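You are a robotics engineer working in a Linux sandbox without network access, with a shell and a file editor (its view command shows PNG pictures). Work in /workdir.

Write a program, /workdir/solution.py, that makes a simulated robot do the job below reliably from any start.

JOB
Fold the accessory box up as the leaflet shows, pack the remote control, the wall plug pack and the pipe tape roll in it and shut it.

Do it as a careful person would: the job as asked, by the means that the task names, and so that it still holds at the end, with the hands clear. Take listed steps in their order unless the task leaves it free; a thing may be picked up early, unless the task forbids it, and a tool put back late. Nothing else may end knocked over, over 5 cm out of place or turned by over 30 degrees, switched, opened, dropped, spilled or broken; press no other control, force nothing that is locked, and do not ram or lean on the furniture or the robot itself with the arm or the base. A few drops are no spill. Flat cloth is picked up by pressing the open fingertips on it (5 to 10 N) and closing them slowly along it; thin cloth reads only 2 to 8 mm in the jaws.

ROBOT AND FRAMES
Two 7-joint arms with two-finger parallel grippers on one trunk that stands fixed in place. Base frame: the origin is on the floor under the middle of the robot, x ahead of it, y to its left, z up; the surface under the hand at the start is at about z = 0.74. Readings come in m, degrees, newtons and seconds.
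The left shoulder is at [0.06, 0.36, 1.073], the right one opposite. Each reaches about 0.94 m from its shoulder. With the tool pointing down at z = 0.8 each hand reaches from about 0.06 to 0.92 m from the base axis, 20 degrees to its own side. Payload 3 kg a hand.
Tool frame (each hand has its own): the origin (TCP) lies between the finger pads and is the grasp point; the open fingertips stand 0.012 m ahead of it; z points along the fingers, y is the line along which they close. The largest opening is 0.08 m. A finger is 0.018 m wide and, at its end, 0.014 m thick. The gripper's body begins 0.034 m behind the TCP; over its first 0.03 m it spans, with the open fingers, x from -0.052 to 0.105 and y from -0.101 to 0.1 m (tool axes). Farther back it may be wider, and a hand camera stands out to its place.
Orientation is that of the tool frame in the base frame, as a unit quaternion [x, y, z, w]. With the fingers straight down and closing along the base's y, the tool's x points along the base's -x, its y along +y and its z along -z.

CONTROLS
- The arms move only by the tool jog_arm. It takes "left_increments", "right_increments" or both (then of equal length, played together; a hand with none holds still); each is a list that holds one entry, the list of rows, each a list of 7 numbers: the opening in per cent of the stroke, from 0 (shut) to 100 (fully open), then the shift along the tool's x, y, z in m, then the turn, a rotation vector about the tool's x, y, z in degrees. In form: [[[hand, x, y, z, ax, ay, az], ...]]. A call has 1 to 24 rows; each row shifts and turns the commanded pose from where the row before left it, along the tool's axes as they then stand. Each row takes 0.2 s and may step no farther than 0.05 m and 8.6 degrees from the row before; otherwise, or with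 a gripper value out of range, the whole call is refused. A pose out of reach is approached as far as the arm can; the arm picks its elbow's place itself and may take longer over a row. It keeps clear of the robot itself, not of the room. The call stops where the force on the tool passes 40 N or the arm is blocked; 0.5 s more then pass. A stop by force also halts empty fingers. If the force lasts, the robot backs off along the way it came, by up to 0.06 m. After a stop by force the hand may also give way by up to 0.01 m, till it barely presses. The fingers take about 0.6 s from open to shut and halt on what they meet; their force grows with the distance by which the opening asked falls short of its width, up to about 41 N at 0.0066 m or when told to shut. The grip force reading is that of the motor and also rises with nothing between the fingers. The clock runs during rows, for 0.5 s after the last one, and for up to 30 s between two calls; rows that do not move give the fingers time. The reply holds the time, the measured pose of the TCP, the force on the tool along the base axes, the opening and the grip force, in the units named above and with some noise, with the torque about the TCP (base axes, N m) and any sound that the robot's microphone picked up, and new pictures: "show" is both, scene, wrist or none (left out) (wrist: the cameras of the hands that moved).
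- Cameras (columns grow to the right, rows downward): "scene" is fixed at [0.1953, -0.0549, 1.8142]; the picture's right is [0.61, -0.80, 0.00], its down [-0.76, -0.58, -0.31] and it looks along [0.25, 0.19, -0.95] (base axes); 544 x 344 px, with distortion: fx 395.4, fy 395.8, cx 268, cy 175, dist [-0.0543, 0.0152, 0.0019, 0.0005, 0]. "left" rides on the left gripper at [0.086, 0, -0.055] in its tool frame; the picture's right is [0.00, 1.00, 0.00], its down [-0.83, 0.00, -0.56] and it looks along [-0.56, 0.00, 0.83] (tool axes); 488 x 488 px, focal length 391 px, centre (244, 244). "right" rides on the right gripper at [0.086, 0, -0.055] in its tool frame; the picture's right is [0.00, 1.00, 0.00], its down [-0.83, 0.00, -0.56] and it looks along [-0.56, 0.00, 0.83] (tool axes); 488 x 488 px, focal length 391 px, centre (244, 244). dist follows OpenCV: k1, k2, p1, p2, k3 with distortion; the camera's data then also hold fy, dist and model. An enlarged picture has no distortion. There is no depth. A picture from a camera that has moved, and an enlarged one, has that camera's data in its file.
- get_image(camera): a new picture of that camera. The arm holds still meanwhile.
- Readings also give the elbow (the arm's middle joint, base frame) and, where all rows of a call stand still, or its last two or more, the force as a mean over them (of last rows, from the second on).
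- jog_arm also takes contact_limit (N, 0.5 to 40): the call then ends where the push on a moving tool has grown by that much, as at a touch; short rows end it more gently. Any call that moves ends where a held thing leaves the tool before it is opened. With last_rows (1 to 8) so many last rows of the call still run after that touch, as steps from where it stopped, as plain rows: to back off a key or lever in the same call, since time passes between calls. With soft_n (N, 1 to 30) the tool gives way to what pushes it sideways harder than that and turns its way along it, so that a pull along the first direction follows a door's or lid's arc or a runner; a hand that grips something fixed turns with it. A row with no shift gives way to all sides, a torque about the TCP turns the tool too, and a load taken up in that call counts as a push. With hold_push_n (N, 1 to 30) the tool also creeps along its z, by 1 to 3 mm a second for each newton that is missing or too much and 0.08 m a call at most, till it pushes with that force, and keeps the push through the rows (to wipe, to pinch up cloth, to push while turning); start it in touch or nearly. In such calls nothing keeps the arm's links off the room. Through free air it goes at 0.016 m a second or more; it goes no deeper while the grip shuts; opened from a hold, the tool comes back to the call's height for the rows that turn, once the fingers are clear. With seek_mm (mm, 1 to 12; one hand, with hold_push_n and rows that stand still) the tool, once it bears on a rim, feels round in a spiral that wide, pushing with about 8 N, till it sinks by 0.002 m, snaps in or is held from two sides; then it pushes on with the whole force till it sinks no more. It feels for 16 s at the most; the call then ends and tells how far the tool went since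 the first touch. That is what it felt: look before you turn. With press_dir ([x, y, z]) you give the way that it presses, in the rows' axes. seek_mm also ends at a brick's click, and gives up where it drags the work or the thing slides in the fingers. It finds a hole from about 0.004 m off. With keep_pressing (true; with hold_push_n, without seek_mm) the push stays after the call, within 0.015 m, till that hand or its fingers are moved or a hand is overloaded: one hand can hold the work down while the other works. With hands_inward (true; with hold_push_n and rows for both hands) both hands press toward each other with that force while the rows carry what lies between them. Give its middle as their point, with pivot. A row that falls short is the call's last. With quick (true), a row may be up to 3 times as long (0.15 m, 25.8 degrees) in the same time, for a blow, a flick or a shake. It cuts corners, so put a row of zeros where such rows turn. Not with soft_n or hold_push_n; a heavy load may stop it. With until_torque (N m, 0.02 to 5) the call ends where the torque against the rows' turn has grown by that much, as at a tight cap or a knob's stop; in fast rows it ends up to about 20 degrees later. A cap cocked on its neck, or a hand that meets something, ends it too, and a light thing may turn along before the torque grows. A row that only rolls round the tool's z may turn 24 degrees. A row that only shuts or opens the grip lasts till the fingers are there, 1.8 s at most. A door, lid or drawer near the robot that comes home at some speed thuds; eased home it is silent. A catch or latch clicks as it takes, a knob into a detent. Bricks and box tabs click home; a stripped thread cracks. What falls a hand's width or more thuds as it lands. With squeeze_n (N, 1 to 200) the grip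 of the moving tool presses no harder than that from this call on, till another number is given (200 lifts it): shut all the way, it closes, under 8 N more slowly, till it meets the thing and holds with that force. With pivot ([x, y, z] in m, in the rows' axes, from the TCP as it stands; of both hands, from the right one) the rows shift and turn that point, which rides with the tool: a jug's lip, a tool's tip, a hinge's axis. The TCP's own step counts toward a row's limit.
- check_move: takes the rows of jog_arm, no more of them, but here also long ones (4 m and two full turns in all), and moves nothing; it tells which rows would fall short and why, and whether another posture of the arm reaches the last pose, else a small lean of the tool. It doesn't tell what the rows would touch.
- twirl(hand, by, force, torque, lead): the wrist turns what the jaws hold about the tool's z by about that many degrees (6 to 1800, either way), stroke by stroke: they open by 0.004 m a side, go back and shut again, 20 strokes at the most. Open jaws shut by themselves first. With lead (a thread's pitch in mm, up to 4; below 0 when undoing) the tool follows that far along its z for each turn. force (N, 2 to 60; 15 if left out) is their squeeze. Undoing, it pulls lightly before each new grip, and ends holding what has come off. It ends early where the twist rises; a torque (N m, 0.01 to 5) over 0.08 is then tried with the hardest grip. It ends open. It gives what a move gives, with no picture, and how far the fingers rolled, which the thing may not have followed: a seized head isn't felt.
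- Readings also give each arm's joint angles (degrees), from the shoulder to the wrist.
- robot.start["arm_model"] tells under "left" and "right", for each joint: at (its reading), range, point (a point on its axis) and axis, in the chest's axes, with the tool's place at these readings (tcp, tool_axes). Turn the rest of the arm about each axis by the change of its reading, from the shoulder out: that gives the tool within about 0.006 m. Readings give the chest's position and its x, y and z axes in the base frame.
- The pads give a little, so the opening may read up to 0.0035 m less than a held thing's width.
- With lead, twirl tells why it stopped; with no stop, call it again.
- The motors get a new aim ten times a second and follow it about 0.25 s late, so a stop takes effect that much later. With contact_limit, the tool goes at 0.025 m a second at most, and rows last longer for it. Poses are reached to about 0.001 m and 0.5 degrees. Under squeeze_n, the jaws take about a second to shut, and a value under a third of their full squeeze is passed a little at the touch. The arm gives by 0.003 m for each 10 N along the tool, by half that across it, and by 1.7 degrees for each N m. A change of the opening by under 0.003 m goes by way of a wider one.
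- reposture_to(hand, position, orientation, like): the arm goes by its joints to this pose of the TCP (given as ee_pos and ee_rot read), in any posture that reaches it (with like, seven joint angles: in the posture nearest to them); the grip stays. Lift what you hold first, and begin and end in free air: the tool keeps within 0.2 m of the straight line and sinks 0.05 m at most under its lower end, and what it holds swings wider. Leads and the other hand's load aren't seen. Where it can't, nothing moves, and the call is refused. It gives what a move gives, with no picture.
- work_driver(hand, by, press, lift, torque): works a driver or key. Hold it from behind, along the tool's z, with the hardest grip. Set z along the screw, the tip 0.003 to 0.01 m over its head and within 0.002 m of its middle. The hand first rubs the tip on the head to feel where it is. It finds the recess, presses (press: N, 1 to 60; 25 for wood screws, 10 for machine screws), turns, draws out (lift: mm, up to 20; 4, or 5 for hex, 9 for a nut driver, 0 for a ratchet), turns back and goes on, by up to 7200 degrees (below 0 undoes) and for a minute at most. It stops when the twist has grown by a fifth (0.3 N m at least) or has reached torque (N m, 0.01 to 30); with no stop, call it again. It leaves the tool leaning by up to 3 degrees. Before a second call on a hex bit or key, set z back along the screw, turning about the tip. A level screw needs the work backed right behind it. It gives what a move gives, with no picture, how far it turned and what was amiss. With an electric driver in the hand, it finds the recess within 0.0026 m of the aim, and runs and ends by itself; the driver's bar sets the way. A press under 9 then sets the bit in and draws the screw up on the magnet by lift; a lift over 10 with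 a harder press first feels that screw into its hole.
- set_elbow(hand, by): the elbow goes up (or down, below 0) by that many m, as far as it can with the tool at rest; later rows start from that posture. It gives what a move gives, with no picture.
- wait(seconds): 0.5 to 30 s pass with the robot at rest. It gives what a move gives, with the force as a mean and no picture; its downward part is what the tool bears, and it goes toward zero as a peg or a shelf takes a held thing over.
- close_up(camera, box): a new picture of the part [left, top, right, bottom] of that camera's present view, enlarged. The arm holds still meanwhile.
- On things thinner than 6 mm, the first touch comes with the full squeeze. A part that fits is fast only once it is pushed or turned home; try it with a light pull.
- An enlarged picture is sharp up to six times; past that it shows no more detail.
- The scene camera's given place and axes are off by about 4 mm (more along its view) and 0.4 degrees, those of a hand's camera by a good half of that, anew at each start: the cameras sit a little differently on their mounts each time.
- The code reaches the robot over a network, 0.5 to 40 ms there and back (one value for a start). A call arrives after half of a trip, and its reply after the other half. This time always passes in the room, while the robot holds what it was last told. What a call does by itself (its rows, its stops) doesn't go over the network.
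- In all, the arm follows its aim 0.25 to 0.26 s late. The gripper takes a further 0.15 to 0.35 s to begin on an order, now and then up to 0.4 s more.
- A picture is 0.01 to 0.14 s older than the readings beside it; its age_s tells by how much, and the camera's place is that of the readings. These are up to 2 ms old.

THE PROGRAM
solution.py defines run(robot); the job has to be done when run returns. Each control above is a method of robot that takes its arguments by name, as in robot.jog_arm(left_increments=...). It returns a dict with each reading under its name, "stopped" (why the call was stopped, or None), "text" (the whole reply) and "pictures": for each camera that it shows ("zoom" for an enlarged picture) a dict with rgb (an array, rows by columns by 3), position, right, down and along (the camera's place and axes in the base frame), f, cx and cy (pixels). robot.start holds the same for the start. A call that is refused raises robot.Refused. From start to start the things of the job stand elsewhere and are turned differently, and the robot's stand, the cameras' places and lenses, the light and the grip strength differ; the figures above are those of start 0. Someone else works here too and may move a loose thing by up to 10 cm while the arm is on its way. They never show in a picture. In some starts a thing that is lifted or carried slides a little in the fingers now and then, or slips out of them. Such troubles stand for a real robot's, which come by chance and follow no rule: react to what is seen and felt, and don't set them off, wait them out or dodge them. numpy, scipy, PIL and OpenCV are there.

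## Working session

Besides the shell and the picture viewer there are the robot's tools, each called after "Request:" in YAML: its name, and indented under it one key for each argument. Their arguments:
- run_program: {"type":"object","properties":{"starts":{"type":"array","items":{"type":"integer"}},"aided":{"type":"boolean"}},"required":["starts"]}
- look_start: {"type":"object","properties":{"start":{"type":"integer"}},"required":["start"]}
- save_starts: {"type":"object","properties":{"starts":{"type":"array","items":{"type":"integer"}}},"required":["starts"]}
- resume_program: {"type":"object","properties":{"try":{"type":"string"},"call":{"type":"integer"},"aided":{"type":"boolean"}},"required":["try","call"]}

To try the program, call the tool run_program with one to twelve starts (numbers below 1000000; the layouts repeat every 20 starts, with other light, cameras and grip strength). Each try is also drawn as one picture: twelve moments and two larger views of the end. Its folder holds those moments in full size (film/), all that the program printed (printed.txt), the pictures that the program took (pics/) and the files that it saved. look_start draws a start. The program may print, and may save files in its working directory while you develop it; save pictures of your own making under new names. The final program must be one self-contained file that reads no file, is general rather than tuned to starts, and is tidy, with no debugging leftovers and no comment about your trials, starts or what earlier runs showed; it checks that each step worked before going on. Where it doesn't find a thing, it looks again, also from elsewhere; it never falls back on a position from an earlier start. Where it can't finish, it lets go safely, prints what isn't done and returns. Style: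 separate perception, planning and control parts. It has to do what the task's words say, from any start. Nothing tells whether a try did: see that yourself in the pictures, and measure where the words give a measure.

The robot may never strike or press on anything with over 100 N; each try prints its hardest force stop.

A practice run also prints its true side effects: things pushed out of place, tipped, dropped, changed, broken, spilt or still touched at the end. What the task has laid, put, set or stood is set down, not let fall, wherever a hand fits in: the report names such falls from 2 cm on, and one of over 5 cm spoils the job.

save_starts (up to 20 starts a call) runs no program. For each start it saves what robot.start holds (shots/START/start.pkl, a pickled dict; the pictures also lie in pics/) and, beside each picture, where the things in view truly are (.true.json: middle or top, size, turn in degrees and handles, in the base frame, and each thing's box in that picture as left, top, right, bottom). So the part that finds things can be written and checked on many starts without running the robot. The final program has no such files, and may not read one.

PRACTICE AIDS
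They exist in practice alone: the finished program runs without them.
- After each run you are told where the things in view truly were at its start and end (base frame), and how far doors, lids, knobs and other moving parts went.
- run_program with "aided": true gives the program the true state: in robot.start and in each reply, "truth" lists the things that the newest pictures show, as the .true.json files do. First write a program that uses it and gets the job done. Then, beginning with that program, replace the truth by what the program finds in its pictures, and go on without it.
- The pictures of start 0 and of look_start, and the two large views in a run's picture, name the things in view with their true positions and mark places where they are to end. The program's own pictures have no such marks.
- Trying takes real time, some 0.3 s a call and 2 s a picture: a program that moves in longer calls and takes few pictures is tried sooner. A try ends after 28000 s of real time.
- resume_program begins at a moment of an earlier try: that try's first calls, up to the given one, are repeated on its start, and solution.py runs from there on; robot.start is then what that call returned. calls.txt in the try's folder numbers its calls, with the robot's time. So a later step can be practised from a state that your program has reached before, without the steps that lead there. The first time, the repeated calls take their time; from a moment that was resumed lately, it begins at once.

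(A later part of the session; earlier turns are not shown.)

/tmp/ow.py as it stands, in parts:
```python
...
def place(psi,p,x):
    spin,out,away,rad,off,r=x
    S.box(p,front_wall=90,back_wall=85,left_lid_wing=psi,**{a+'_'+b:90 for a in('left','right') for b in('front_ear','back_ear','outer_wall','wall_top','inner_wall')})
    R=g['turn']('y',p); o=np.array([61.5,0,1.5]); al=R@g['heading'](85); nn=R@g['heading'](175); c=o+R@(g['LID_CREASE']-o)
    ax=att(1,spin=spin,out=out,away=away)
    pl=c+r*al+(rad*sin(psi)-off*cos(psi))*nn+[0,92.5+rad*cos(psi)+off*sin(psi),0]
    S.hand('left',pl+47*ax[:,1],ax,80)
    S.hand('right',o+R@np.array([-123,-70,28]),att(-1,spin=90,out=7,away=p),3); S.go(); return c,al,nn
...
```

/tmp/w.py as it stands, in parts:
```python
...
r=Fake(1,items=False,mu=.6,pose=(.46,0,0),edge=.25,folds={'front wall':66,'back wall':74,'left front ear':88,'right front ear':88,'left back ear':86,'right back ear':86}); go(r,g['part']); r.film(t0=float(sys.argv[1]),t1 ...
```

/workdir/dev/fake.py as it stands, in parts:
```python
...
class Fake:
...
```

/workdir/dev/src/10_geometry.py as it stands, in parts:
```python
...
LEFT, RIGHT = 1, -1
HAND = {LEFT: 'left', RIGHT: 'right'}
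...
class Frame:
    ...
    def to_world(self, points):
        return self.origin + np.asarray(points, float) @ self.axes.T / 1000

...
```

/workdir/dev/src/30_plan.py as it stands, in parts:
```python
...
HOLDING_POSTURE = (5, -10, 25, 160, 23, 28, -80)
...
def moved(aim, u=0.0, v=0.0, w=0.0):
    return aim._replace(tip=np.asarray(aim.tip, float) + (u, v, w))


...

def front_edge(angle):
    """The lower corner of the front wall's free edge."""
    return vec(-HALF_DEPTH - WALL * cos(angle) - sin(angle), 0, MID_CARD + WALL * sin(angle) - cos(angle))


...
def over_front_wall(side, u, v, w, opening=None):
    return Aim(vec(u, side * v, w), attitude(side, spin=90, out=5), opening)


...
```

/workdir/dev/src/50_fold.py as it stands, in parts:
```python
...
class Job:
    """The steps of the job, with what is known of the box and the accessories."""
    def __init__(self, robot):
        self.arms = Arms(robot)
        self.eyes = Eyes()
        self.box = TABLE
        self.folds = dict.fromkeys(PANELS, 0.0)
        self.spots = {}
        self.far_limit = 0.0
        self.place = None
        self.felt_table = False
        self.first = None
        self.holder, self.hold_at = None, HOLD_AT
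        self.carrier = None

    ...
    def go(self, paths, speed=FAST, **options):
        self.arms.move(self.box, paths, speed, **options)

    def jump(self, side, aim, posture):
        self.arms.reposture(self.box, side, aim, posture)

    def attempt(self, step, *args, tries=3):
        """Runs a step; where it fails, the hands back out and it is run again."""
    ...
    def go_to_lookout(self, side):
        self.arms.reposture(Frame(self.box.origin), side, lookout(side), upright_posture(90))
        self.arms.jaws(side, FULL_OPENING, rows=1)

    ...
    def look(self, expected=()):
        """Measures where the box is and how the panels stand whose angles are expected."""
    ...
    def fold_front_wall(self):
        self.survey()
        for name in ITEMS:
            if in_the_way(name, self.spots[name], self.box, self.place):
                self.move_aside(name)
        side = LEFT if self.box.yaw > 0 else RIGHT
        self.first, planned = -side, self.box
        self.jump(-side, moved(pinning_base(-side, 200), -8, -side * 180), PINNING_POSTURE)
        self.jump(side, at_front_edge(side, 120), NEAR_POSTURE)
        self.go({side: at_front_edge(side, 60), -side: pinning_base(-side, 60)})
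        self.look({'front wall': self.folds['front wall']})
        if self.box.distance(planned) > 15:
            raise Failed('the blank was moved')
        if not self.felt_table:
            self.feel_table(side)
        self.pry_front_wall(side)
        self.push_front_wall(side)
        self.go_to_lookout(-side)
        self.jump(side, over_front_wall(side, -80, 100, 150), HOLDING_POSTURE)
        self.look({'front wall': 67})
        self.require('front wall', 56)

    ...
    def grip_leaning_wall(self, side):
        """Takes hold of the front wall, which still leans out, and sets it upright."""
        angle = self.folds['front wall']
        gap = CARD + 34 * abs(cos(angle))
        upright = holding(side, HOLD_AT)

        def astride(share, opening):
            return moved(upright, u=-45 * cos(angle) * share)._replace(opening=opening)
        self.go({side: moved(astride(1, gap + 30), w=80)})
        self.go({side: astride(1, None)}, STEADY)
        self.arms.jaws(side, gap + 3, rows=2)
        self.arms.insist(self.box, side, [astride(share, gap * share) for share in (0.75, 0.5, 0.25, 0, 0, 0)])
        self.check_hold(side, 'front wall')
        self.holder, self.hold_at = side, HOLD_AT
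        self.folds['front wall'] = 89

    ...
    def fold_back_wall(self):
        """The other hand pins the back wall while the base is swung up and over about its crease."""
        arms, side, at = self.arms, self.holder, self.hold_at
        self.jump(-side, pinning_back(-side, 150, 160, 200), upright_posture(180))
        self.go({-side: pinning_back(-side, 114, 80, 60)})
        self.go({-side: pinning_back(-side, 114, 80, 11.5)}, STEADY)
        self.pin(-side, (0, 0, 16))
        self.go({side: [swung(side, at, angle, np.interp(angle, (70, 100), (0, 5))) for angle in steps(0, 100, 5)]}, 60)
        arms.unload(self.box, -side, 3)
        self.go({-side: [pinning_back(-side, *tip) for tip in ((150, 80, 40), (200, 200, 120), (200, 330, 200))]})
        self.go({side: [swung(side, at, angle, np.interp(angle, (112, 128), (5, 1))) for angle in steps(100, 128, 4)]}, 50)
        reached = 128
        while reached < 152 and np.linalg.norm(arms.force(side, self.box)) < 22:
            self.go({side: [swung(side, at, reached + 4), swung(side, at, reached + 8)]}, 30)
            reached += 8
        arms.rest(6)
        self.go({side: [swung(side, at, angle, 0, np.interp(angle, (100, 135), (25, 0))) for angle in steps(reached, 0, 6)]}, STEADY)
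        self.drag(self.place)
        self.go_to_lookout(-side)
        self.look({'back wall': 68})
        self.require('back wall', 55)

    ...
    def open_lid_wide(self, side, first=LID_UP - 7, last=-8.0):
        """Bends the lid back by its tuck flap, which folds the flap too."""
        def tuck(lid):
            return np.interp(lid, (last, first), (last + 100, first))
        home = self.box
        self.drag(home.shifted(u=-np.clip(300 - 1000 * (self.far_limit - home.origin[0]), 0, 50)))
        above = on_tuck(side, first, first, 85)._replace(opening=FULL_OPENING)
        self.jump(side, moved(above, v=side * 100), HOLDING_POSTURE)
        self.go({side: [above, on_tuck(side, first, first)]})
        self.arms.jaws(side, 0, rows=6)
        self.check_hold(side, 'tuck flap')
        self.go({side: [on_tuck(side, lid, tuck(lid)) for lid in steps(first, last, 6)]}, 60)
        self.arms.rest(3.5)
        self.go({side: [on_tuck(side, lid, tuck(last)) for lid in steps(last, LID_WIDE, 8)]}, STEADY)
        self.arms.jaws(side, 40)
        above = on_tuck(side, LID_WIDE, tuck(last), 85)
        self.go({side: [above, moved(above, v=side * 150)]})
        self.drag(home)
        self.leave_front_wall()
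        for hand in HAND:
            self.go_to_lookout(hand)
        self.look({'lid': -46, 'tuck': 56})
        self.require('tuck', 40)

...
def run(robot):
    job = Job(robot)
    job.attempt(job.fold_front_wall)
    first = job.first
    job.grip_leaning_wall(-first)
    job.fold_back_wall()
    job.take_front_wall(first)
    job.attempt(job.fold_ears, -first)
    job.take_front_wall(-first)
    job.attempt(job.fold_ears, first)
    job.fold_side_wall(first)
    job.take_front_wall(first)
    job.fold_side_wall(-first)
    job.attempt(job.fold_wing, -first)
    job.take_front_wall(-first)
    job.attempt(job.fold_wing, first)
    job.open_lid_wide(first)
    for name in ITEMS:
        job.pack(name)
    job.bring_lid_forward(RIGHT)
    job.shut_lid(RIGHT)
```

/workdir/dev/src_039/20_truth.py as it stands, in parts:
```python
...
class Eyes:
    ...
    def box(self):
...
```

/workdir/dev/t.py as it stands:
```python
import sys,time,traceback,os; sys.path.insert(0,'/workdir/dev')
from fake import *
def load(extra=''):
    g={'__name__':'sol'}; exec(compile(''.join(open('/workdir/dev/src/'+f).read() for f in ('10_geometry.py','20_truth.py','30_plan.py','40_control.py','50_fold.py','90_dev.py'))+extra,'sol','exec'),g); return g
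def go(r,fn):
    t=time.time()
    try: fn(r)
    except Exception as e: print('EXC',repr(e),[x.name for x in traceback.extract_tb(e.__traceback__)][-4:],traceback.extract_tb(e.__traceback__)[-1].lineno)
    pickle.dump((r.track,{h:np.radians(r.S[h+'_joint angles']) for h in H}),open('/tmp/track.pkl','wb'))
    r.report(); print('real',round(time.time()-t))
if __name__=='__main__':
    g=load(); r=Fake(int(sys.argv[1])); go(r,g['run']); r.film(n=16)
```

```bash
cut -c1-230 /tmp/o19.txt | sed -n '1,90p'; cut -c1-230 /tmp/o1.txt | tail -135 | sed -n '1,135p' | grep -v '^1[0-8][0-9] ' | tail -120
```

```text
  1   1.3 survey:3<fold_front_wall:1 box[-100,-66,1]y28 ptr[681,-311,752]y24 rc[480,384,749]y45 wpp[348,-383,751]y142 | l [-90.0,239.9,369.9] F[0,0,0] o80.0 q12,-36,6,144,6,80,16
  2   2.5 survey:3<fold_front_wall:1  | r [-90.0,-240.0,369.9] F[0,0,0] o80.0 q12,-36,6,144,6,80,16
  3   3.2 survey:4<fold_front_wall:1 
  4   4.1 survey:5<fold_front_wall:1 
  5   6.2 go_to_lookout:1<survey:8 box[0,0,1]y0 | l [116.8,198.4,320.0] F[0,0,0] o80.0 q20,-33,12,150,7,63,-64
  6   6.9 go_to_lookout:2<survey:8 box[0,0,1]y-0
  7   9.4 go_to_lookout:1<survey:8  | r [-99.1,-207.8,319.9] F[0,0,0] o80.0 q10,-43,2,157,2,66,-80
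  8  10.1 go_to_lookout:2<survey:8 
  9  11.0 survey:9<fold_front_wall:1 
 10  13.8 fold_front_wall:7 box[0,0,1]y0 | r [40.0,-150.1,200.0] F[0,0,0] o80.0 q4,13,11,120,18,82,24
 11  17.9 fold_front_wall:8  | l [-138.1,30.0,119.9] F[0,0,0] o80.0 q37,12,32,139,-9,30,104
 12  19.6 fold_front_wall:9 box[0,0,1]y-0 | l [-138.0,30.0,60.0] F[0,0,0] o-0.0 q42,22,25,138,-18,23,111 | r [48.0,30.0,60.0] F[0,0,0] o-0.0 q17,30,19,123,26,58,33
 13  20.4 look:3<fold_front_wall:10 
 14  22.1 feel_table:2<fold_front_wall:14 box[0,0,1]y0 | l [-85.0,30.0,9.0] F[0,0,0] o-0.0 q41,29,18,136,-24,17,108
 15  24.4 feel_table:3<fold_front_wall:14  | l [-85.0,30.0,3.1] F[0,0,0] o-0.0 q42,30,18,136,-25,16,109 STOPPED touch
 16  25.9 feel_table:8<fold_front_wall:14 box[0,0,2]y0 | l [-138.0,30.0,19.0] F[0,0,0] o-0.0 q46,28,20,136,-23,18,114
 17  27.2 pry_front_wall:3<fold_front_wall:15  | l [-138.0,30.0,5.0] F[0,0,0] o-0.0 q48,30,18,135,-25,17,115 | r [48.0,30.0,12.0] F[0,0,0] o-0.0 q18,36,18,121,25,53,32
 18  28.1 pry_front_wall:4<fold_front_wall:15  | l [-136.0,30.0,2.0] F[0,0,0] o-0.0 q48,31,18,135,-25,17,115
 19  30.0 pry_front_wall:5<fold_front_wall:15 box[2,0,2]y-0 | l [-130.6,30.0,1.0] F[0,0,0] o-0.0 q47,31,18,135,-25,16,115
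 20  31.5 pin:2<pry_front_wall:6  | r [48.0,30.0,8.8] F[0,0,3] o-0.0 q18,37,18,121,25,53,31
 21  33.0 pin:3<pry_front_wall:6  | r [47.8,29.9,8.6] F[6,0,20] o-0.0 q18,38,18,121,25,52,31
 22  33.9 pin:3<pry_front_wall:6  | r [47.7,29.9,8.6] F[7,0,24] o-0.0 q18,38,18,121,25,51,31
 23  35.4 pry_front_wall:11<fold_front_wall:15  | l [-130.6,30.0,1.0] F[-5,0,0] o-0.0 q47,31,18,135,-25,16,114 | r [47.5,29.9,8.6] F[6,0,24] o-0.0 q18,38,18,121,25,51,31
 24  36.7 pry_front_wall:11<fold_front_wall:15  | l [-130.5,30.0,1.1] F[-13,0,0] o-0.0 q47,31,18,136,-25,16,114 | r [47.4,29.9,8.6] F[6,0,24] o-0.0 q18,38,18,121,25,51,31
 25  37.6 pry_front_wall:11<fold_front_wall:15  | l [-130.5,30.0,1.1] F[-17,0,0] o-0.0 q46,31,18,136,-25,16,114 | r [47.4,29.8,8.6] F[6,0,24] o-0.0 q18,38,18,121,25,51,31
 26  39.1 pry_front_wall:18<fold_front_wall:15 box[0,0,2]y-0 fw=8 | l [-131.8,30.1,9.3] F[-16,0,-1] o-0.0 q45,29,19,136,-24,17,113 | r [45.3,29.7,8.6] F[6,0,24] o-0.0 q18,38,18,121,25,51,31
 27  40.4 pry_front_wall:18<fold_front_wall:15 fw=13 | l [-130.5,30.2,15.7] F[-17,1,-1] o-0.0 q45,28,19,136,-24,18,112 | r [45.4,29.7,8.6] F[6,0,24] o-0.0 q18,38,18,121,25,51,31
 28  41.7 pry_front_wall:18<fold_front_wall:15 box[1,0,2]y-0 fw=20 | l [-128.2,30.3,22.4] F[-17,1,1] o-0.0 q44,28,20,137,-23,19,112 | r [45.5,29.7,8.6] F[6,-1,24] o-0.0 q18,38,18,121,25,51,31
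 29  43.2 pry_front_wall:18<fold_front_wall:15 fw=29 | l [-124.1,30.3,31.5] F[-16,1,4] o-0.0 q42,26,21,137,-22,19,111 | r [45.5,29.7,8.6] F[6,0,24] o-0.0 q18,38,18,121,25,51,31
 30  44.7 pry_front_wall:18<fold_front_wall:15 box[1,0,1]y-0 fw=39 | l [-117.8,30.2,40.8] F[-14,0,6] o-0.0 q41,25,22,138,-21,20,109 | r [45.4,29.7,8.6] F[6,-1,24] o-0.0 q18,38,18,121,25,51,31
 31  46.2 pry_front_wall:18<fold_front_wall:15 fw=49 | l [-110.0,30.2,48.7] F[-12,0,8] o-0.0 q40,24,23,138,-20,21,108 | r [45.4,29.7,8.6] F[6,-1,24] o-0.0 q18,38,18,121,25,51,31
 32  47.7 pry_front_wall:18<fold_front_wall:15 fw=58 | l [-102.1,30.1,54.5] F[-11,0,10] o-0.0 q38,23,24,138,-19,22,106 | r [45.3,29.7,8.6] F[6,-1,24] o-0.0 q18,38,18,121,25,51,31
 33  50.0 pry_front_wall:21<fold_front_wall:15 box[1,0,2]y-0 fw=28 | l [-138.0,30.0,10.0] F[0,0,0] o-0.0 q47,30,19,136,-25,18,115 | r [45.1,29.7,8.6] F[5,-1,24] o-0.0 q18,38,18,121,25,51,31
 34  54.9 push_front_wall:1<fold_front_wall:16 fw=116 | l [-49.8,41.2,47.9] F[-4,-2,2] o-0.0 q81,22,-24,148,-32,-3,118 | r [44.6,29.6,8.6] F[4,-1,24] o-0.0 q18,38,18,121,25,51,31
 35  58.4 push_front_wall:2<fold_front_wall:16  | l [-49.7,41.6,47.8] F[-4,-1,2] o-0.0 q81,22,-24,148,-32,-3,118 | r [44.3,29.6,8.6] F[4,-1,24] o-0.0 q18,38,18,121,25,51,31
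 36  60.3 push_front_wall:3<fold_front_wall:16 fw=68 | l [-112.0,30.0,50.0] F[0,0,0] o-0.0 q51,21,14,139,-9,21,100 | r [44.2,29.5,8.6] F[3,-1,24] o-0.0 q18,38,18,121,25,51,31
 37  61.8 push_front_wall:4<fold_front_wall:16  | r [44.2,29.5,11.5] F[0,0,0] o-0.0 q18,36,18,121,25,53,31
 38  63.3 push_front_wall:5<fold_front_wall:16  | l [-120.0,60.0,130.0] F[0,0,0] o-0.0 q48,5,20,145,0,30,95 | r [60.0,-120.0,160.0] F[0,0,0] o-0.0 q7,19,12,118,19,77,27
 39  66.0 go_to_lookout:1<fold_front_wall:17  | r [-99.1,-207.8,319.9] F[0,0,0] o-0.0 q10,-43,2,157,2,66,-80
 40  66.7 go_to_lookout:2<fold_front_wall:17  | r [-99.1,-207.8,320.0] F[0,0,0] o80.0 q10,-43,2,157,2,66,-80
 41  69.5 fold_front_wall:18  | l [-80.0,100.0,150.0] F[0,0,0] o-0.0 q9,-10,59,156,19,26,-12
 42  70.4 look:3<fold_front_wall:19 
 43  71.3 grip_leaning_wall:8 box[0,0,2]y-0 | l [-78.1,70.0,109.5] F[0,0,0] o45.6 q4,10,55,151,-27,17,21
 44  72.8 grip_leaning_wall:9  | l [-78.1,70.0,29.5] F[0,0,0] o45.6 q26,25,27,145,-58,11,45
 45  73.7 grip_leaning_wall:10  | l [-78.1,70.0,29.5] F[0,0,0] o18.6 q26,25,27,145,-58,11,45
 46  75.4 grip_leaning_wall:11 fw=90 | l [-61.7,70.0,29.8] F[-1,0,1] o2.3 q24,25,27,145,-58,11,43
 47  78.1 fold_back_wall:3  | r [150.0,-160.1,200.0] F[0,0,0] o80.0 q7,23,15,105,4,74,-186
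 48  79.4 fold_back_wall:4  | r [114.0,-80.0,60.0] F[0,0,0] o-0.0 q12,31,17,117,4,53,-181
 49  80.7 fold_back_wall:5  | r [114.0,-80.0,11.5] F[0,0,0] o-0.0 q13,37,16,115,3,49,-181
 50  82.2 pin:2<fold_back_wall:6  | r [114.0,-80.0,8.7] F[0,0,4] o-0.0 q13,38,16,115,3,48,-181
 51  83.3 pin:3<fold_back_wall:6  | r [114.0,-80.0,8.4] F[0,0,14] o-0.0 q13,38,16,115,3,48,-181
 52  88.2 fold_back_wall:7 box[72,1,63]y179t97 bw=97 fw=4 l=1 rw=1 | l [85.8,70.1,151.4] F[-2,0,13] o2.4 q-30,12,69,145,2,29,-26 | r [115.1,-80.5,8.4] F[2,-1,14] o-0.0 q13,38,16,115,3,48,-181
 53  89.5 fold_back_wall:8 box[73,1,63]y179t97 l=0 | l [86.0,70.2,151.2] F[-2,1,13] o2.4 q-30,12,69,145,2,29,-26 | r [115.1,-80.4,11.4] F[0,0,0] o-0.0 q13,37,16,115,3,49,-181
CONTACTS {('table', 'back wall'): 7, ('table', 'left back ear'): 5, ('leaflet', 'right camera'): 61, ('front wall', 'left tip a'): 39, ('front wall', 'left tip b'): 43, ('right tip a', 'right tip b'): 41} {'front wall': 4, 'back w
 54  91.1 fold_back_wall:9 box[73,1,63]y179t96 bw=95 fw=6 l=1 | l [84.9,70.4,152.0] F[-2,0,2] o2.3 q-30,12,69,145,2,29,-26 | r [186.9,-173.4,103.8] F[0,0,0] o-0.0 q8,38,13,95,1,70,-186 STOPPED force on the right tool passed its li
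!!! ENDED Stopped('force on the right tool passed its limit') ['run:1265', 'run:1175', 'fold_back_wall:911', 'go:722', 'move:578', '_check:664']
survey         gap 0.191 hand hand lim 17 r4 low 0.354 ll7 side 0.5  
go_to_lookout  gap 0.123 l7 hand lim 17 r4 low 0.216 ll7 side 0.5  
fold_front_wall gap 0.104 hand hand lim 8 l7 low 0.115 rl7 side 0.5  
look           gap 0.104 hand hand lim 8 l7 low 0.115 rl7 side 0.5  
feel_table     gap 0.051 hand hand lim 5 l7 low 0.087 ll7 side 0.48  
pry_front_wall gap 0.071 l7 l5b lim 4 l7 low 0.053 rl7 side 0.48  
push_front_wall gap 0.064 l7 l5b lim 1 l7 low 0.053 rl7 side 0.48  left block/right camera 11@54
grip_leaning_wall gap 0.178 l7 bulge lim 17 r4 low 0.114 ll7 side 0.5  left body/front wall 9@74
fold_back_wall gap 0.033 l7 bulge lim 21 r4 low 0.077 rl7 side 0.5  right camera/leaflet 0@91; left body/front wall 9@76; right block/right outer wall 9@89; right block/base 10@89
TOUCH 90.6 ('fold_back_wall', 'leaflet', 'right camera')
TOUCH 91.1 ('fold_back_wall', 'leaflet', 'tuck flap')
calls 55 time 91 hardest 67
real 42
  1   1.4 survey:3<fold_front_wall:1 box[-2,-15,1]y3 ptr[408,-331,752]y105 rc[672,346,749]y169 wpp[729,-217,751]y1 | l [-89.9,239.9,369.9] F[0,0,0] o80.0 q12,-36,6,144,6,80,16
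  2   2.6 survey:3<fold_front_wall:1  | r [-90.0,-240.0,369.9] F[0,0,0] o80.0 q12,-36,6,144,6,80,16
  3   3.3 survey:4<fold_front_wall:1 
  4   4.2 survey:5<fold_front_wall:1 
  5   6.5 go_to_lookout:1<survey:8 box[0,0,1]y0 | l [22.1,229.1,320.0] F[0,0,0] o80.0 q11,-20,8,140,3,60,-73
  6   7.2 go_to_lookout:2<survey:8 box[0,0,1]y-0
  7   9.7 go_to_lookout:1<survey:8  | r [-2.0,-230.2,319.9] F[0,0,0] o80.0 q9,-22,6,141,3,60,-76
  8  10.4 go_to_lookout:2<survey:8 
  9  11.3 survey:9<fold_front_wall:1 
 10  14.2 fold_front_wall:7 box[0,0,1]y0 | r [40.0,-150.0,200.0] F[0,0,0] o80.0 q4,13,9,121,31,74,38
 11  17.4 fold_front_wall:8  | l [-137.9,30.0,120.0] F[0,0,0] o80.0 q30,4,23,149,0,29,56
 12  19.1 fold_front_wall:9  | l [-138.0,30.0,60.0] F[0,0,0] o-0.0 q32,15,19,148,-9,20,62 | r [48.0,30.0,60.0] F[0,0,0] o-0.0 q16,38,15,108,36,54,46
 13  20.0 look:3<fold_front_wall:10 box[0,0,1]y-0
 14  21.7 feel_table:2<fold_front_wall:14 box[0,0,1]y0 | l [-85.0,30.0,9.0] F[0,0,0] o-0.0 q33,26,12,140,-15,16,61
 15  23.9 feel_table:3<fold_front_wall:14  | l [-85.0,30.0,3.1] F[0,0,0] o-0.0 q33,28,12,139,-15,15,61 STOPPED touch
 16  25.4 feel_table:8<fold_front_wall:14 box[0,0,2]y0 | l [-138.0,30.0,19.0] F[0,0,0] o-0.0 q37,22,13,146,-14,14,66
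 17  26.7 pry_front_wall:3<fold_front_wall:15  | l [-138.0,30.0,5.0] F[0,0,0] o-0.0 q38,25,12,145,-16,12,67 | r [48.0,30.0,12.0] F[0,0,0] o-0.0 q17,44,15,106,36,51,43
 18  27.6 pry_front_wall:4<fold_front_wall:15  | l [-136.0,30.0,2.0] F[0,0,0] o-0.0 q38,25,11,145,-16,12,67
 19  29.5 pry_front_wall:5<fold_front_wall:15 box[2,0,2]y-0 | l [-130.6,30.0,1.0] F[0,0,0] o-0.0 q38,26,11,144,-16,12,66
 20  31.0 pin:2<pry_front_wall:6  | r [48.0,30.0,8.8] F[0,0,3] o-0.0 q17,45,15,106,36,51,43
 21  32.5 pin:3<pry_front_wall:6  | r [47.8,29.9,8.6] F[6,0,20] o-0.0 q17,46,15,106,36,50,43
 22  33.4 pin:3<pry_front_wall:6  | r [47.7,29.9,8.6] F[7,0,24] o-0.0 q17,46,15,106,36,50,42
 23  34.9 pry_front_wall:11<fold_front_wall:15  | l [-130.7,30.0,1.0] F[-5,0,0] o-0.0 q37,26,11,144,-16,12,66 | r [47.5,29.9,8.6] F[6,0,24] o-0.0 q17,46,15,106,36,50,42
 24  36.2 pry_front_wall:11<fold_front_wall:15  | l [-130.6,30.0,1.1] F[-13,0,0] o-0.0 q37,26,11,144,-16,12,66 | r [47.4,29.9,8.6] F[6,0,24] o-0.0 q17,46,15,106,36,50,42
 25  37.1 pry_front_wall:11<fold_front_wall:15  | l [-130.5,30.1,1.1] F[-17,0,0] o-0.0 q37,26,11,144,-16,13,66 | r [47.4,29.9,8.6] F[6,0,24] o-0.0 q17,46,15,106,36,50,42
 26  38.6 pry_front_wall:18<fold_front_wall:15 box[0,0,2]y-0 fw=8 | l [-131.8,30.1,9.3] F[-16,0,-1] o-0.0 q36,25,12,144,-15,14,65 | r [45.4,29.9,8.6] F[6,0,24] o-0.0 q17,46,15,106,36,50,42
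 27  39.9 pry_front_wall:18<fold_front_wall:15 fw=13 | l [-130.6,30.2,15.7] F[-17,0,-1] o-0.0 q35,24,13,144,-15,14,64 | r [45.5,29.8,8.6] F[6,0,24] o-0.0 q17,46,15,106,36,50,42
 28  41.2 pry_front_wall:18<fold_front_wall:15 fw=20 | l [-128.4,30.3,22.4] F[-16,1,1] o-0.0 q34,22,14,144,-14,16,64 | r [45.6,29.8,8.6] F[6,0,24] o-0.0 q17,46,15,106,36,50,42
 29  42.7 pry_front_wall:18<fold_front_wall:15 box[1,0,2]y-0 fw=29 | l [-124.2,30.2,31.6] F[-16,1,4] o-0.0 q33,21,15,144,-13,17,63 | r [45.5,29.8,8.6] F[6,0,24] o-0.0 q17,46,15,106,36,50,42
 30  44.2 pry_front_wall:18<fold_front_wall:15 box[1,0,1]y-0 fw=39 | l [-117.9,30.2,40.9] F[-14,0,6] o-0.0 q32,20,16,144,-12,18,62 | r [45.4,29.7,8.6] F[6,0,24] o-0.0 q17,46,15,106,36,50,42
 31  45.7 pry_front_wall:18<fold_front_wall:15 fw=49 | l [-110.1,30.2,48.8] F[-12,0,8] o-0.0 q31,20,16,144,-12,19,60 | r [45.3,29.7,8.6] F[6,0,24] o-0.0 q17,46,15,106,36,50,42
 32  47.2 pry_front_wall:18<fold_front_wall:15 fw=58 | l [-102.2,30.1,54.5] F[-11,0,10] o-0.0 q30,19,16,143,-11,20,59 | r [45.2,29.6,8.6] F[6,-1,24] o-0.0 q17,46,15,106,36,50,42
 33  49.5 pry_front_wall:21<fold_front_wall:15 box[1,0,2]y-0 fw=28 | l [-138.0,30.0,10.0] F[0,0,0] o-0.0 q37,24,12,146,-16,13,67 | r [44.9,29.6,8.6] F[5,-1,24] o-0.0 q17,46,15,106,36,50,42
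 34  54.4 push_front_wall:1<fold_front_wall:16 fw=116 | l [-49.8,41.2,47.9] F[-4,-2,2] o-0.0 q28,22,11,148,-15,-5,55 | r [44.6,29.6,8.6] F[4,-1,24] o-0.0 q17,46,15,106,36,50,42
 35  57.9 push_front_wall:2<fold_front_wall:16  | l [-49.7,41.6,47.8] F[-4,-1,2] o-0.0 q28,22,11,148,-15,-5,55 | r [44.4,29.6,8.6] F[4,-1,24] o-0.0 q17,46,15,106,36,50,42
 36  59.8 push_front_wall:3<fold_front_wall:16 box[0,0,2]y-0 fw=68 | l [-112.0,30.0,50.0] F[0,0,0] o-0.0 q31,18,17,145,-11,20,61 | r [44.2,29.6,8.6] F[4,-1,24] o-0.0 q17,46,15,106,36,50,42
 37  61.3 push_front_wall:4<fold_front_wall:16 box[1,0,2]y-0 | r [44.2,29.7,11.5] F[0,0,0] o-0.0 q17,44,15,106,36,51,43
 38  62.8 push_front_wall:5<fold_front_wall:16  | l [-120.0,60.0,130.0] F[0,0,0] o-0.0 q25,0,24,151,3,30,50 | r [60.0,-120.0,160.0] F[0,0,0] o-0.0 q5,21,10,116,31,70,39
 39  65.7 go_to_lookout:1<fold_front_wall:17  | r [-2.0,-230.2,320.0] F[0,0,0] o-0.0 q9,-21,6,141,3,60,-76
 40  66.4 go_to_lookout:2<fold_front_wall:17  | r [-2.1,-230.2,320.0] F[0,0,0] o80.0 q9,-21,6,141,3,60,-76
 41  69.2 fold_front_wall:18  | l [-80.0,99.9,149.9] F[0,0,0] o-0.0 q7,-6,35,154,15,27,-58
 42  70.1 look:3<fold_front_wall:19 
 43  71.0 grip_leaning_wall:8 box[0,0,2]y-0 | l [-78.1,70.0,109.5] F[0,0,0] o45.5 q7,6,36,152,4,18,-49
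 44  72.5 grip_leaning_wall:9  | l [-78.1,70.0,29.5] F[0,0,0] o45.5 q19,22,19,149,-15,6,-36
 45  73.4 grip_leaning_wall:10  | l [-78.1,70.0,29.5] F[0,0,0] o18.5 q19,22,19,149,-15,6,-36
 46  75.1 grip_leaning_wall:11 fw=90 | l [-61.7,70.0,29.8] F[-1,0,1] o2.3 q17,23,20,147,-15,8,-37
 47  77.5 fold_back_wall:3  | r [149.9,-160.0,200.0] F[0,0,0] o80.0 q3,25,12,101,11,72,-171
 48  78.8 fold_back_wall:4  | r [114.0,-80.0,60.0] F[0,0,0] o-0.0 q10,37,14,106,12,53,-167
 49  80.1 fold_back_wall:5  | r [114.0,-80.0,11.5] F[0,0,0] o-0.0 q10,43,14,105,12,49,-168
 50  81.6 pin:2<fold_back_wall:6  | r [114.0,-80.0,8.7] F[0,0,4] o-0.0 q10,43,14,104,11,48,-168
 51  82.7 pin:3<fold_back_wall:6  | r [114.0,-80.0,8.4] F[0,0,14] o-0.0 q10,44,13,104,11,48,-168
 52  87.6 fold_back_wall:7 box[72,0,63]y179t97 bw=97 fw=4 l=1 rw=1 | l [85.8,70.1,151.4] F[-2,0,13] o2.4 q-1,23,31,119,-1,46,-58 | r [115.1,-80.5,8.4] F[2,-1,14] o-0.0 q10,44,13,104,11,48,-168
 53  88.9 fold_back_wall:8 box[73,0,63]y179t97 l=0 | l [86.0,70.3,151.2] F[-2,1,13] o2.4 q-1,23,31,119,-1,46,-58 | r [115.1,-80.4,11.4] F[0,0,0] o-0.0 q10,43,14,104,11,49,-168
 54  91.4 fold_back_wall:9 box[73,0,63]y180t97 | l [86.0,70.3,151.0] F[-1,1,13] o2.4 q-1,23,31,119,-1,46,-58 | r [200.0,-330.0,200.0] F[0,0,0] o-0.0 q-7,32,7,89,8,80,-184
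 55  94.3 fold_back_wall:10 box[102,0,52]y180t125 bw=125 fw=0 | l [153.3,69.6,125.1] F[2,-1,9] o2.4 q1,49,28,81,1,82,-60
 56  95.6 fold_back_wall:13 box[109,0,47]y180t133 bw=133 fw=-8 | l [167.2,69.7,113.8] F[3,-1,8] o2.3 q2,53,28,75,0,84,-60
 57  96.9 fold_back_wall:13 box[114,0,42]y180t141 bw=140 fw=-15 l=1 rbe=-1 rw=0 | l [178.3,69.7,102.9] F[3,-1,13] o2.4 q3,56,27,70,-0,85,-60
 58  98.2 fold_back_wall:13 box[120,0,38]y-180t151 bw=145 fw=-25 l=5 rbe=-3 | l [189.4,70.3,90.1] F[7,1,17] o2.4 q4,60,26,66,-1,86,-61
 59 104.2 fold_back_wall:15 box[119,0,39]y-180t152 fw=-26 lbe=-1 lw=1 l=8 rbe=-5 | l [188.9,70.4,89.1] F[6,1,15] o2.3 q4,60,26,66,-1,86,-61
 60 109.5 fold_back_wall:16 box[-3,0,52]y-0t55 bw=76 fw=36 lbe=0 l=0 rbe=0 | l [-38.8,69.8,128.5] F[-1,0,3] o2.3 q2,7,37,146,2,23,-51
 61 111.8 fold_back_wall:16 box[-25,0,3]y-0t1 fw=89 | l [-86.9,70.0,30.2] F[-1,0,2] o2.3 q19,21,20,150,-17,6,-33
 62 112.9 drag:3<fold_back_wall:17 box[0,0,3]y-0t1 bw=81 | l [-61.8,69.8,30.2] F[-1,0,2] o2.3 q12,22,22,148,-18,8,-40
 63 115.7 go_to_lookout:1<fold_back_wall:18 lw=0 | r [10.0,-230.0,320.0] F[0,0,0] o-0.0 q10,-20,7,140,3,60,-75
 64 116.4 go_to_lookout:2<fold_back_wall:18  | r [10.0,-230.0,320.0] F[0,0,0] o80.0 q10,-20,7,140,3,60,-75
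 65 117.3 look:3<fold_back_wall:19 
 66 118.5 take_front_wall:3  | r [-95.0,-170.0,150.0] F[0,0,0] o80.0 q7,-16,27,164,24,29,-77
 67 120.2 take_front_wall:4  | r [-61.5,-70.0,29.5] F[0,0,0] o36.0 q12,22,22,148,-18,8,-40
 68 121.7 take_front_wall:5  | r [-61.6,-70.0,29.5] F[0,0,0] o2.3 q12,22,22,148,-18,8,-40
 69 122.8 leave_front_wall:2<take_front_wall:8 box[0,0,3]y0t1 fw=88 | l [-61.5,70.3,29.5] F[0,0,0] o36.0 q12,22,22,148,-18,8,-40 | r [-61.6,-70.0,30.0] F[0,0,1] o2.3 q12,22,22,148,-18,8,-40
 70 124.3 leave_front_wall:3<take_front_wall:8  | l [-100.0,170.0,130.0] F[0,0,0] o36.0 q-6,-14,43,165,32,26,-82
 71 127.1 fold_front_ear:1<fold_ears:3  | l [-81.3,183.9,150.0] F[0,0,0] o36.0 q22,-13,8,162,4,30,26
 72 128.2 fold_front_ear:2<fold_ears:3  | l [-81.3,184.0,36.0] F[0,0,0] o80.0 q22,12,5,161,-8,7,35
 73 132.3 fold_front_ear:3<fold_ears:3 fw=89 lfe=161 | l [-37.7,113.0,36.3] F[1,1,1] o79.9 q26,18,6,148,-8,14,40 | r [-61.8,-70.6,29.7] F[-1,-1,1] o2.3 q12,22,22,148,-18,8,-40
 74 135.8 fold_front_ear:4<fold_ears:3 
 75 138.1 fold_front_ear:5<fold_ears:3 box[0,1,3]y0t1 bw=82 fw=88 lfe=86 | l [-27.7,171.5,100.0] F[0,0,0] o80.0 q17,4,10,153,-2,22,28 | r [-61.7,-69.8,30.0] F[0,0,1] o2.3 q12,22,22,148,-18,8,-40
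 76 141.6 fold_back_ear:2<fold_ears:5  | l [144.8,220.0,73.3] F[0,0,0] o80.0 q-31,33,39,126,24,27,-115
 77 142.7 fold_back_ear:3<fold_ears:5 box[1,1,11]y0t9 | l [144.8,130.1,28.2] F[0,0,0] o80.0 q-18,42,37,122,22,18,-109 | r [-56.3,-69.8,46.9] F[0,0,1] o2.3 q-3,23,36,144,-9,20,-49
 78 148.0 fold_back_ear:4<fold_ears:5 box[1,-1,10]y-0t8 bw=72 fw=90 lbe=153 lwt=1 | l [45.8,113.0,40.6] F[-1,1,0] o79.9 q62,28,-27,136,32,18,11
 79 151.5 fold_back_ear:5<fold_ears:5 box[2,-1,10]y-0t8 lwt=0
 80 154.4 fold_back_ear:6<fold_ears:5 box[1,-1,10]y-0t8 bw=75 lbe=91 | l [0.0,227.0,120.0] F[0,0,0] o80.0 q68,2,-49,152,4,26,16
 81 155.3 fold_back_ear:8<fold_ears:5 box[1,0,2]y-0 bw=74 | r [-61.4,-70.2,30.5] F[0,0,2] o2.3 q11,22,23,148,-20,8,-39
 82 157.7 go_to_lookout:1<fold_ears:6 box[0,0,2]y-0 row=1 | l [10.1,229.9,320.0] F[0,0,0] o80.0 q10,-20,7,140,3,60,-75 | r [-61.7,-70.1,32.0] F[0,0,6] o2.3 q11,22,23,148,-20,8,-39
 83 158.4 go_to_lookout:2<fold_ears:6  | r [-61.6,-70.1,32.0] F[0,0,6] o2.3 q11,22,23,148,-20,8,-39
 84 159.3 look:3<fold_ears:7 row=0 | r [-61.6,-70.1,32.0] F[0,0,6] o2.3 q11,22,23,148,-20,8,-39
 85 160.6 take_front_wall:3  | l [-94.9,169.9,149.9] F[0,0,0] o80.0 q7,-15,27,164,24,29,-77 | r [-61.6,-70.5,31.9] F[0,0,5] o2.3 q11,22,23,148,-20,8,-39
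 86 162.3 take_front_wall:4  | l [-61.5,70.0,29.5] F[0,0,0] o36.0 q12,22,22,148,-18,8,-40 | r [-61.6,-70.5,31.9] F[0,0,5] o2.3 q11,22,23,148,-20,8,-39
 87 163.8 take_front_wall:5  | l [-61.3,70.0,29.7] F[0,0,0] o2.3 q12,22,22,148,-18,8,-40 | r [-61.7,-70.5,32.0] F[0,0,5] o2.3 q11,22,23,148,-20,8,-39
 88 164.9 leave_front_wall:2<take_front_wall:8 fw=89 | r [-61.5,-70.4,29.5] F[0,0,0] o36.0 q11,22,23,148,-20,8,-39
 89 166.4 leave_front_wall:3<take_front_wall:8  | r [-100.0,-170.0,130.0] F[0,0,0] o36.0 q-8,-14,45,164,33,26,-83
 90 169.1 fold_front_ear:1<fold_ears:3  | r [-81.3,-184.0,150.0] F[0,0,0] o36.0 q22,-13,8,162,4,30,26
 91 170.2 fold_front_ear:2<fold_ears:3  | r [-81.3,-184.0,36.0] F[0,0,0] o80.0 q22,12,5,161,-8,7,35
 92 174.3 fold_front_ear:3<fold_ears:3 box[0,2,2]y-0t1 bw=76 lbe=90 rfe=160 | l [-61.8,70.7,29.9] F[-1,2,1] o2.3 q12,22,22,148,-18,8,-40 | r [-37.7,-113.0,36.1] F[1,-1,0] o79.9 q26,18,6,148,-8,14,40
 93 177.8 fold_front_ear:4<fold_ears:3 box[-1,2,3]y-0t1 bw=77 fw=88 | l [-62.0,70.3,29.6] F[-1,1,0] o2.3 q12,22,22,148,-18,8,-40 | r [-37.6,-112.7,36.5] F[1,0,1] o80.0 q26,18,6,148,-8,14,40
 94 180.1 fold_front_ear:5<fold_ears:3 box[0,1,3]y-0t1 rfe=96 | l [-61.7,69.8,30.0] F[0,0,1] o2.3 q12,22,22,148,-18,8,-40 | r [-27.7,-171.5,100.0] F[0,0,0] o80.0 q17,4,10,153,-2,22,28
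 95 183.6 fold_back_ear:2<fold_ears:5 box[0,1,3]y-0t2 rfe=95 | r [147.4,-220.1,68.8] F[0,0,0] o80.0 q-30,34,39,126,24,27,-115
 96 184.7 fold_back_ear:3<fold_ears:5 box[1,1,12]y-0t9 rbe=1 | l [-56.3,69.8,46.9] F[0,0,1] o2.3 q-3,23,36,144,-9,20,-49 | r [147.5,-130.1,23.8] F[0,0,0] o80.0 q-18,43,36,121,22,18,-109
 97 189.8 fold_back_ear:4<fold_ears:5 box[2,3,12]y0t9 bw=70 rbe=153 | l [-56.3,70.5,47.0] F[0,1,2] o2.3 q-3,23,36,144,-9,20,-49 | r [50.6,-113.0,41.9] F[-1,-1,1] o79.9 q60,28,-26,135,30,18,12
 98 193.3 fold_back_ear:5<fold_ears:5 
 99 196.2 fold_back_ear:6<fold_ears:5 box[1,2,12]y0t9 bw=72 rbe=91 | r [0.0,-227.0,120.0] F[0,0,0] o80.0 q66,2,-47,152,3,26,16
```

```bash
cd /workdir/dev; grep -n '!!!\|TOUCH\|^calls' /tmp/o1.txt | cut -c1-200; python - <<'EOF'
s=open('src/50_fold.py').read()
s=s.replace("""        side = LEFT if self.box.yaw > 0 else RIGHT
        self.first, planned = -side, self.box
""","""        side, planned = lifting_side(self.box), self.box
""")
s=s.replace("""        self.go_to_lookout(-side)
        self.jump(side, over_front_wall(side, -80, 100, 150), HOLDING_POSTURE)
        self.look({'front wall': 67})
""","""        for hand in HAND:
            self.go_to_lookout(hand)
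        self.look({'front wall': 67})
""")
s=s.replace("""        self.go({side: moved(astride(1, gap + 30), w=80)})
""","""        self.jump(side, over_front_wall(side, -80, 100, 150), HOLDING_POSTURE)
        self.go({side: moved(astride(1, gap + 30), w=80)})
""")
s=s.replace("((150, 80, 40), (200, 200, 120), (200, 330, 200))","((150, 80, 40), (155, 140, 150), (120, 330, 230))")
s=s.replace("""    first = job.first
""","""    first = -swinging_side(job.box)
""").replace("        self.first = None\n","")
open('src/50_fold.py','w').write(s)
s=open('src/30_plan.py').read()
s=s.replace('''def front_edge(angle):''','''def lifting_side(blank):
    """The hand toward which the front wall faces."""
    return LEFT if blank.to_world((-400, 0, 0))[1] > 0 else RIGHT


def swinging_side(blank):
    """The hand toward which the lid points, as that one reaches farthest over it."""
    return LEFT if blank.yaw > 0 else RIGHT


def front_edge(angle):''')
open('src/30_plan.py','w').write(s)
EOF
cat > all1.py <<'EOF'
import sys,io,contextlib; sys.path.insert(0,'/workdir/dev')
from t import *
from multiprocessing import Pool
EXTRA='''
def _run(robot):
    job = Job(robot)
    job.attempt(job.fold_front_wall)
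    first = -swinging_side(job.box)
    job.grip_leaning_wall(-first)
    job.fold_back_wall()
    print('!!! fine', np.round(job.place.origin,3), {k:round(v) for k,v in job.folds.items() if v})
'''
def one(n):
    f=io.StringIO()
    with contextlib.redirect_stdout(f):
        g=load(EXTRA); r=Fake(n); go(r,g['run'])
    open(f'/tmp/a{n}.txt','w').write(f.getvalue())
    W=r.worst; out=f'{n} '+' '.join(l[4:150] for l in f.getvalue().split('\n') if l.startswith('!!!'))
    for k in ('gap','lim'): t=min(W,key=lambda t:W[t][k]); out+=f' | {k} {W[t][k]} {t}'
    near=[(v[0],t,k) for t,d in r.near.items() for k,v in d.items() if 'leaflet' in k]
    return out+f" miss {sum(w['miss'] for w in W.values())} {[t for t in W if 'pick' in t]} {min(near) if near else ''} {list(r.touch)}"
if __name__=='__main__':
    with Pool(2) as p:
        for o in p.imap(one,[int(x) for x in sys.argv[1:]] or range(20)): print(o,flush=True)
EOF
timeout 570 python all1.py 19 16 12 2 7 11 13 4 0 9 17 15 8 14 | cut -c1-330
```

```text
19 fine [0.444 0.    0.74 ] {'front wall': 89, 'back wall': 81} | gap (0.033, 'l7', 'bulge') fold_back_wall | lim (3, 'r4') fold_front_wall miss 0 []  [('fold_back_wall', 'leaflet', 'tuck flap')]
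16 fine [0.45 0.   0.74] {'front wall': 89, 'back wall': 82} | gap (0.027, 'l5b', 'bulge') fold_back_wall | lim (3, 'r4') grip_leaning_wall miss 0 ['pick_up']  [('fold_back_wall', 'leaflet', 'tuck flap')]
12 ENDED Refused('no posture') ['run:1274', '_run:1287', 'grip_leaning_wall:878', 'jump:734', 'reposture:637', 'reposture_to:154'] | gap (0.05, 'hand', 'hand') feel_table | lim (7, 'l4') fold_front_wall miss 0 ['pick_up']  []
2 fine [0.46 0.   0.74] {'front wall': 89, 'back wall': 82} | gap (0.04, 'l7', 'bulge') fold_back_wall | lim (9, 'r4') fold_front_wall miss 0 ['pick_up']  [('fold_back_wall', 'leaflet', 'tuck flap')]
7 fine [0.46 0.   0.74] {'front wall': 89, 'back wall': 81} | gap (0.036, 'l7', 'bulge') fold_back_wall | lim (3, 'r4') fold_front_wall miss 0 ['pick_up']  []
11 ENDED Refused('no posture') ['run:1274', '_run:1288', 'fold_back_wall:914', 'jump:734', 'reposture:637', 'reposture_to:154'] | gap (0.051, 'hand', 'hand') feel_table | lim (13, 'r4') pick_up miss 0 ['pick_up']  []
13 fine [0.46 0.   0.74] {'front wall': 89, 'back wall': 83} | gap (0.051, 'hand', 'hand') feel_table | lim (17, 'r4') grip_leaning_wall miss 0 []  []
4 fine [0.445 0.    0.74 ] {'front wall': 89, 'back wall': 82} | gap (0.041, 'bulge', 'l7') fold_back_wall | lim (1, 'l4') push_front_wall miss 0 ['pick_up']  []
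0 fine [0.46 0.   0.74] {'front wall': 89, 'back wall': 82} | gap (0.051, 'hand', 'hand') feel_table | lim (3, 'l4') grip_leaning_wall miss 0 ['pick_up']  []
9 fine [0.45 0.   0.74] {'front wall': 89, 'back wall': 82} | gap (0.046, 'l7', 'bulge') fold_back_wall | lim (7, 'r4') go_to_lookout miss 0 ['pick_up']  []
17 fine [0.46 0.   0.74] {'front wall': 89, 'back wall': 82} | gap (0.034, 'l7', 'bulge') fold_back_wall | lim (4, 'r4') fold_front_wall miss 0 ['pick_up']  []
15 fine [0.46 0.   0.74] {'front wall': 89, 'back wall': 82} | gap (0.039, 'l7', 'bulge') fold_back_wall | lim (5, 'r4') go_to_lookout miss 0 []  []
8 fine [0.46 0.   0.74] {'front wall': 89, 'back wall': 82} | gap (0.048, 'l7', 'bulge') fold_back_wall | lim (14, 'l4') grip_leaning_wall miss 0 ['pick_up']  []
14 fine [0.46 0.   0.74] {'front wall': 89, 'back wall': 82} | gap (0.05, 'hand', 'hand') feel_table | lim (18, 'r4') go_to_lookout miss 0 ['pick_up']  []
```

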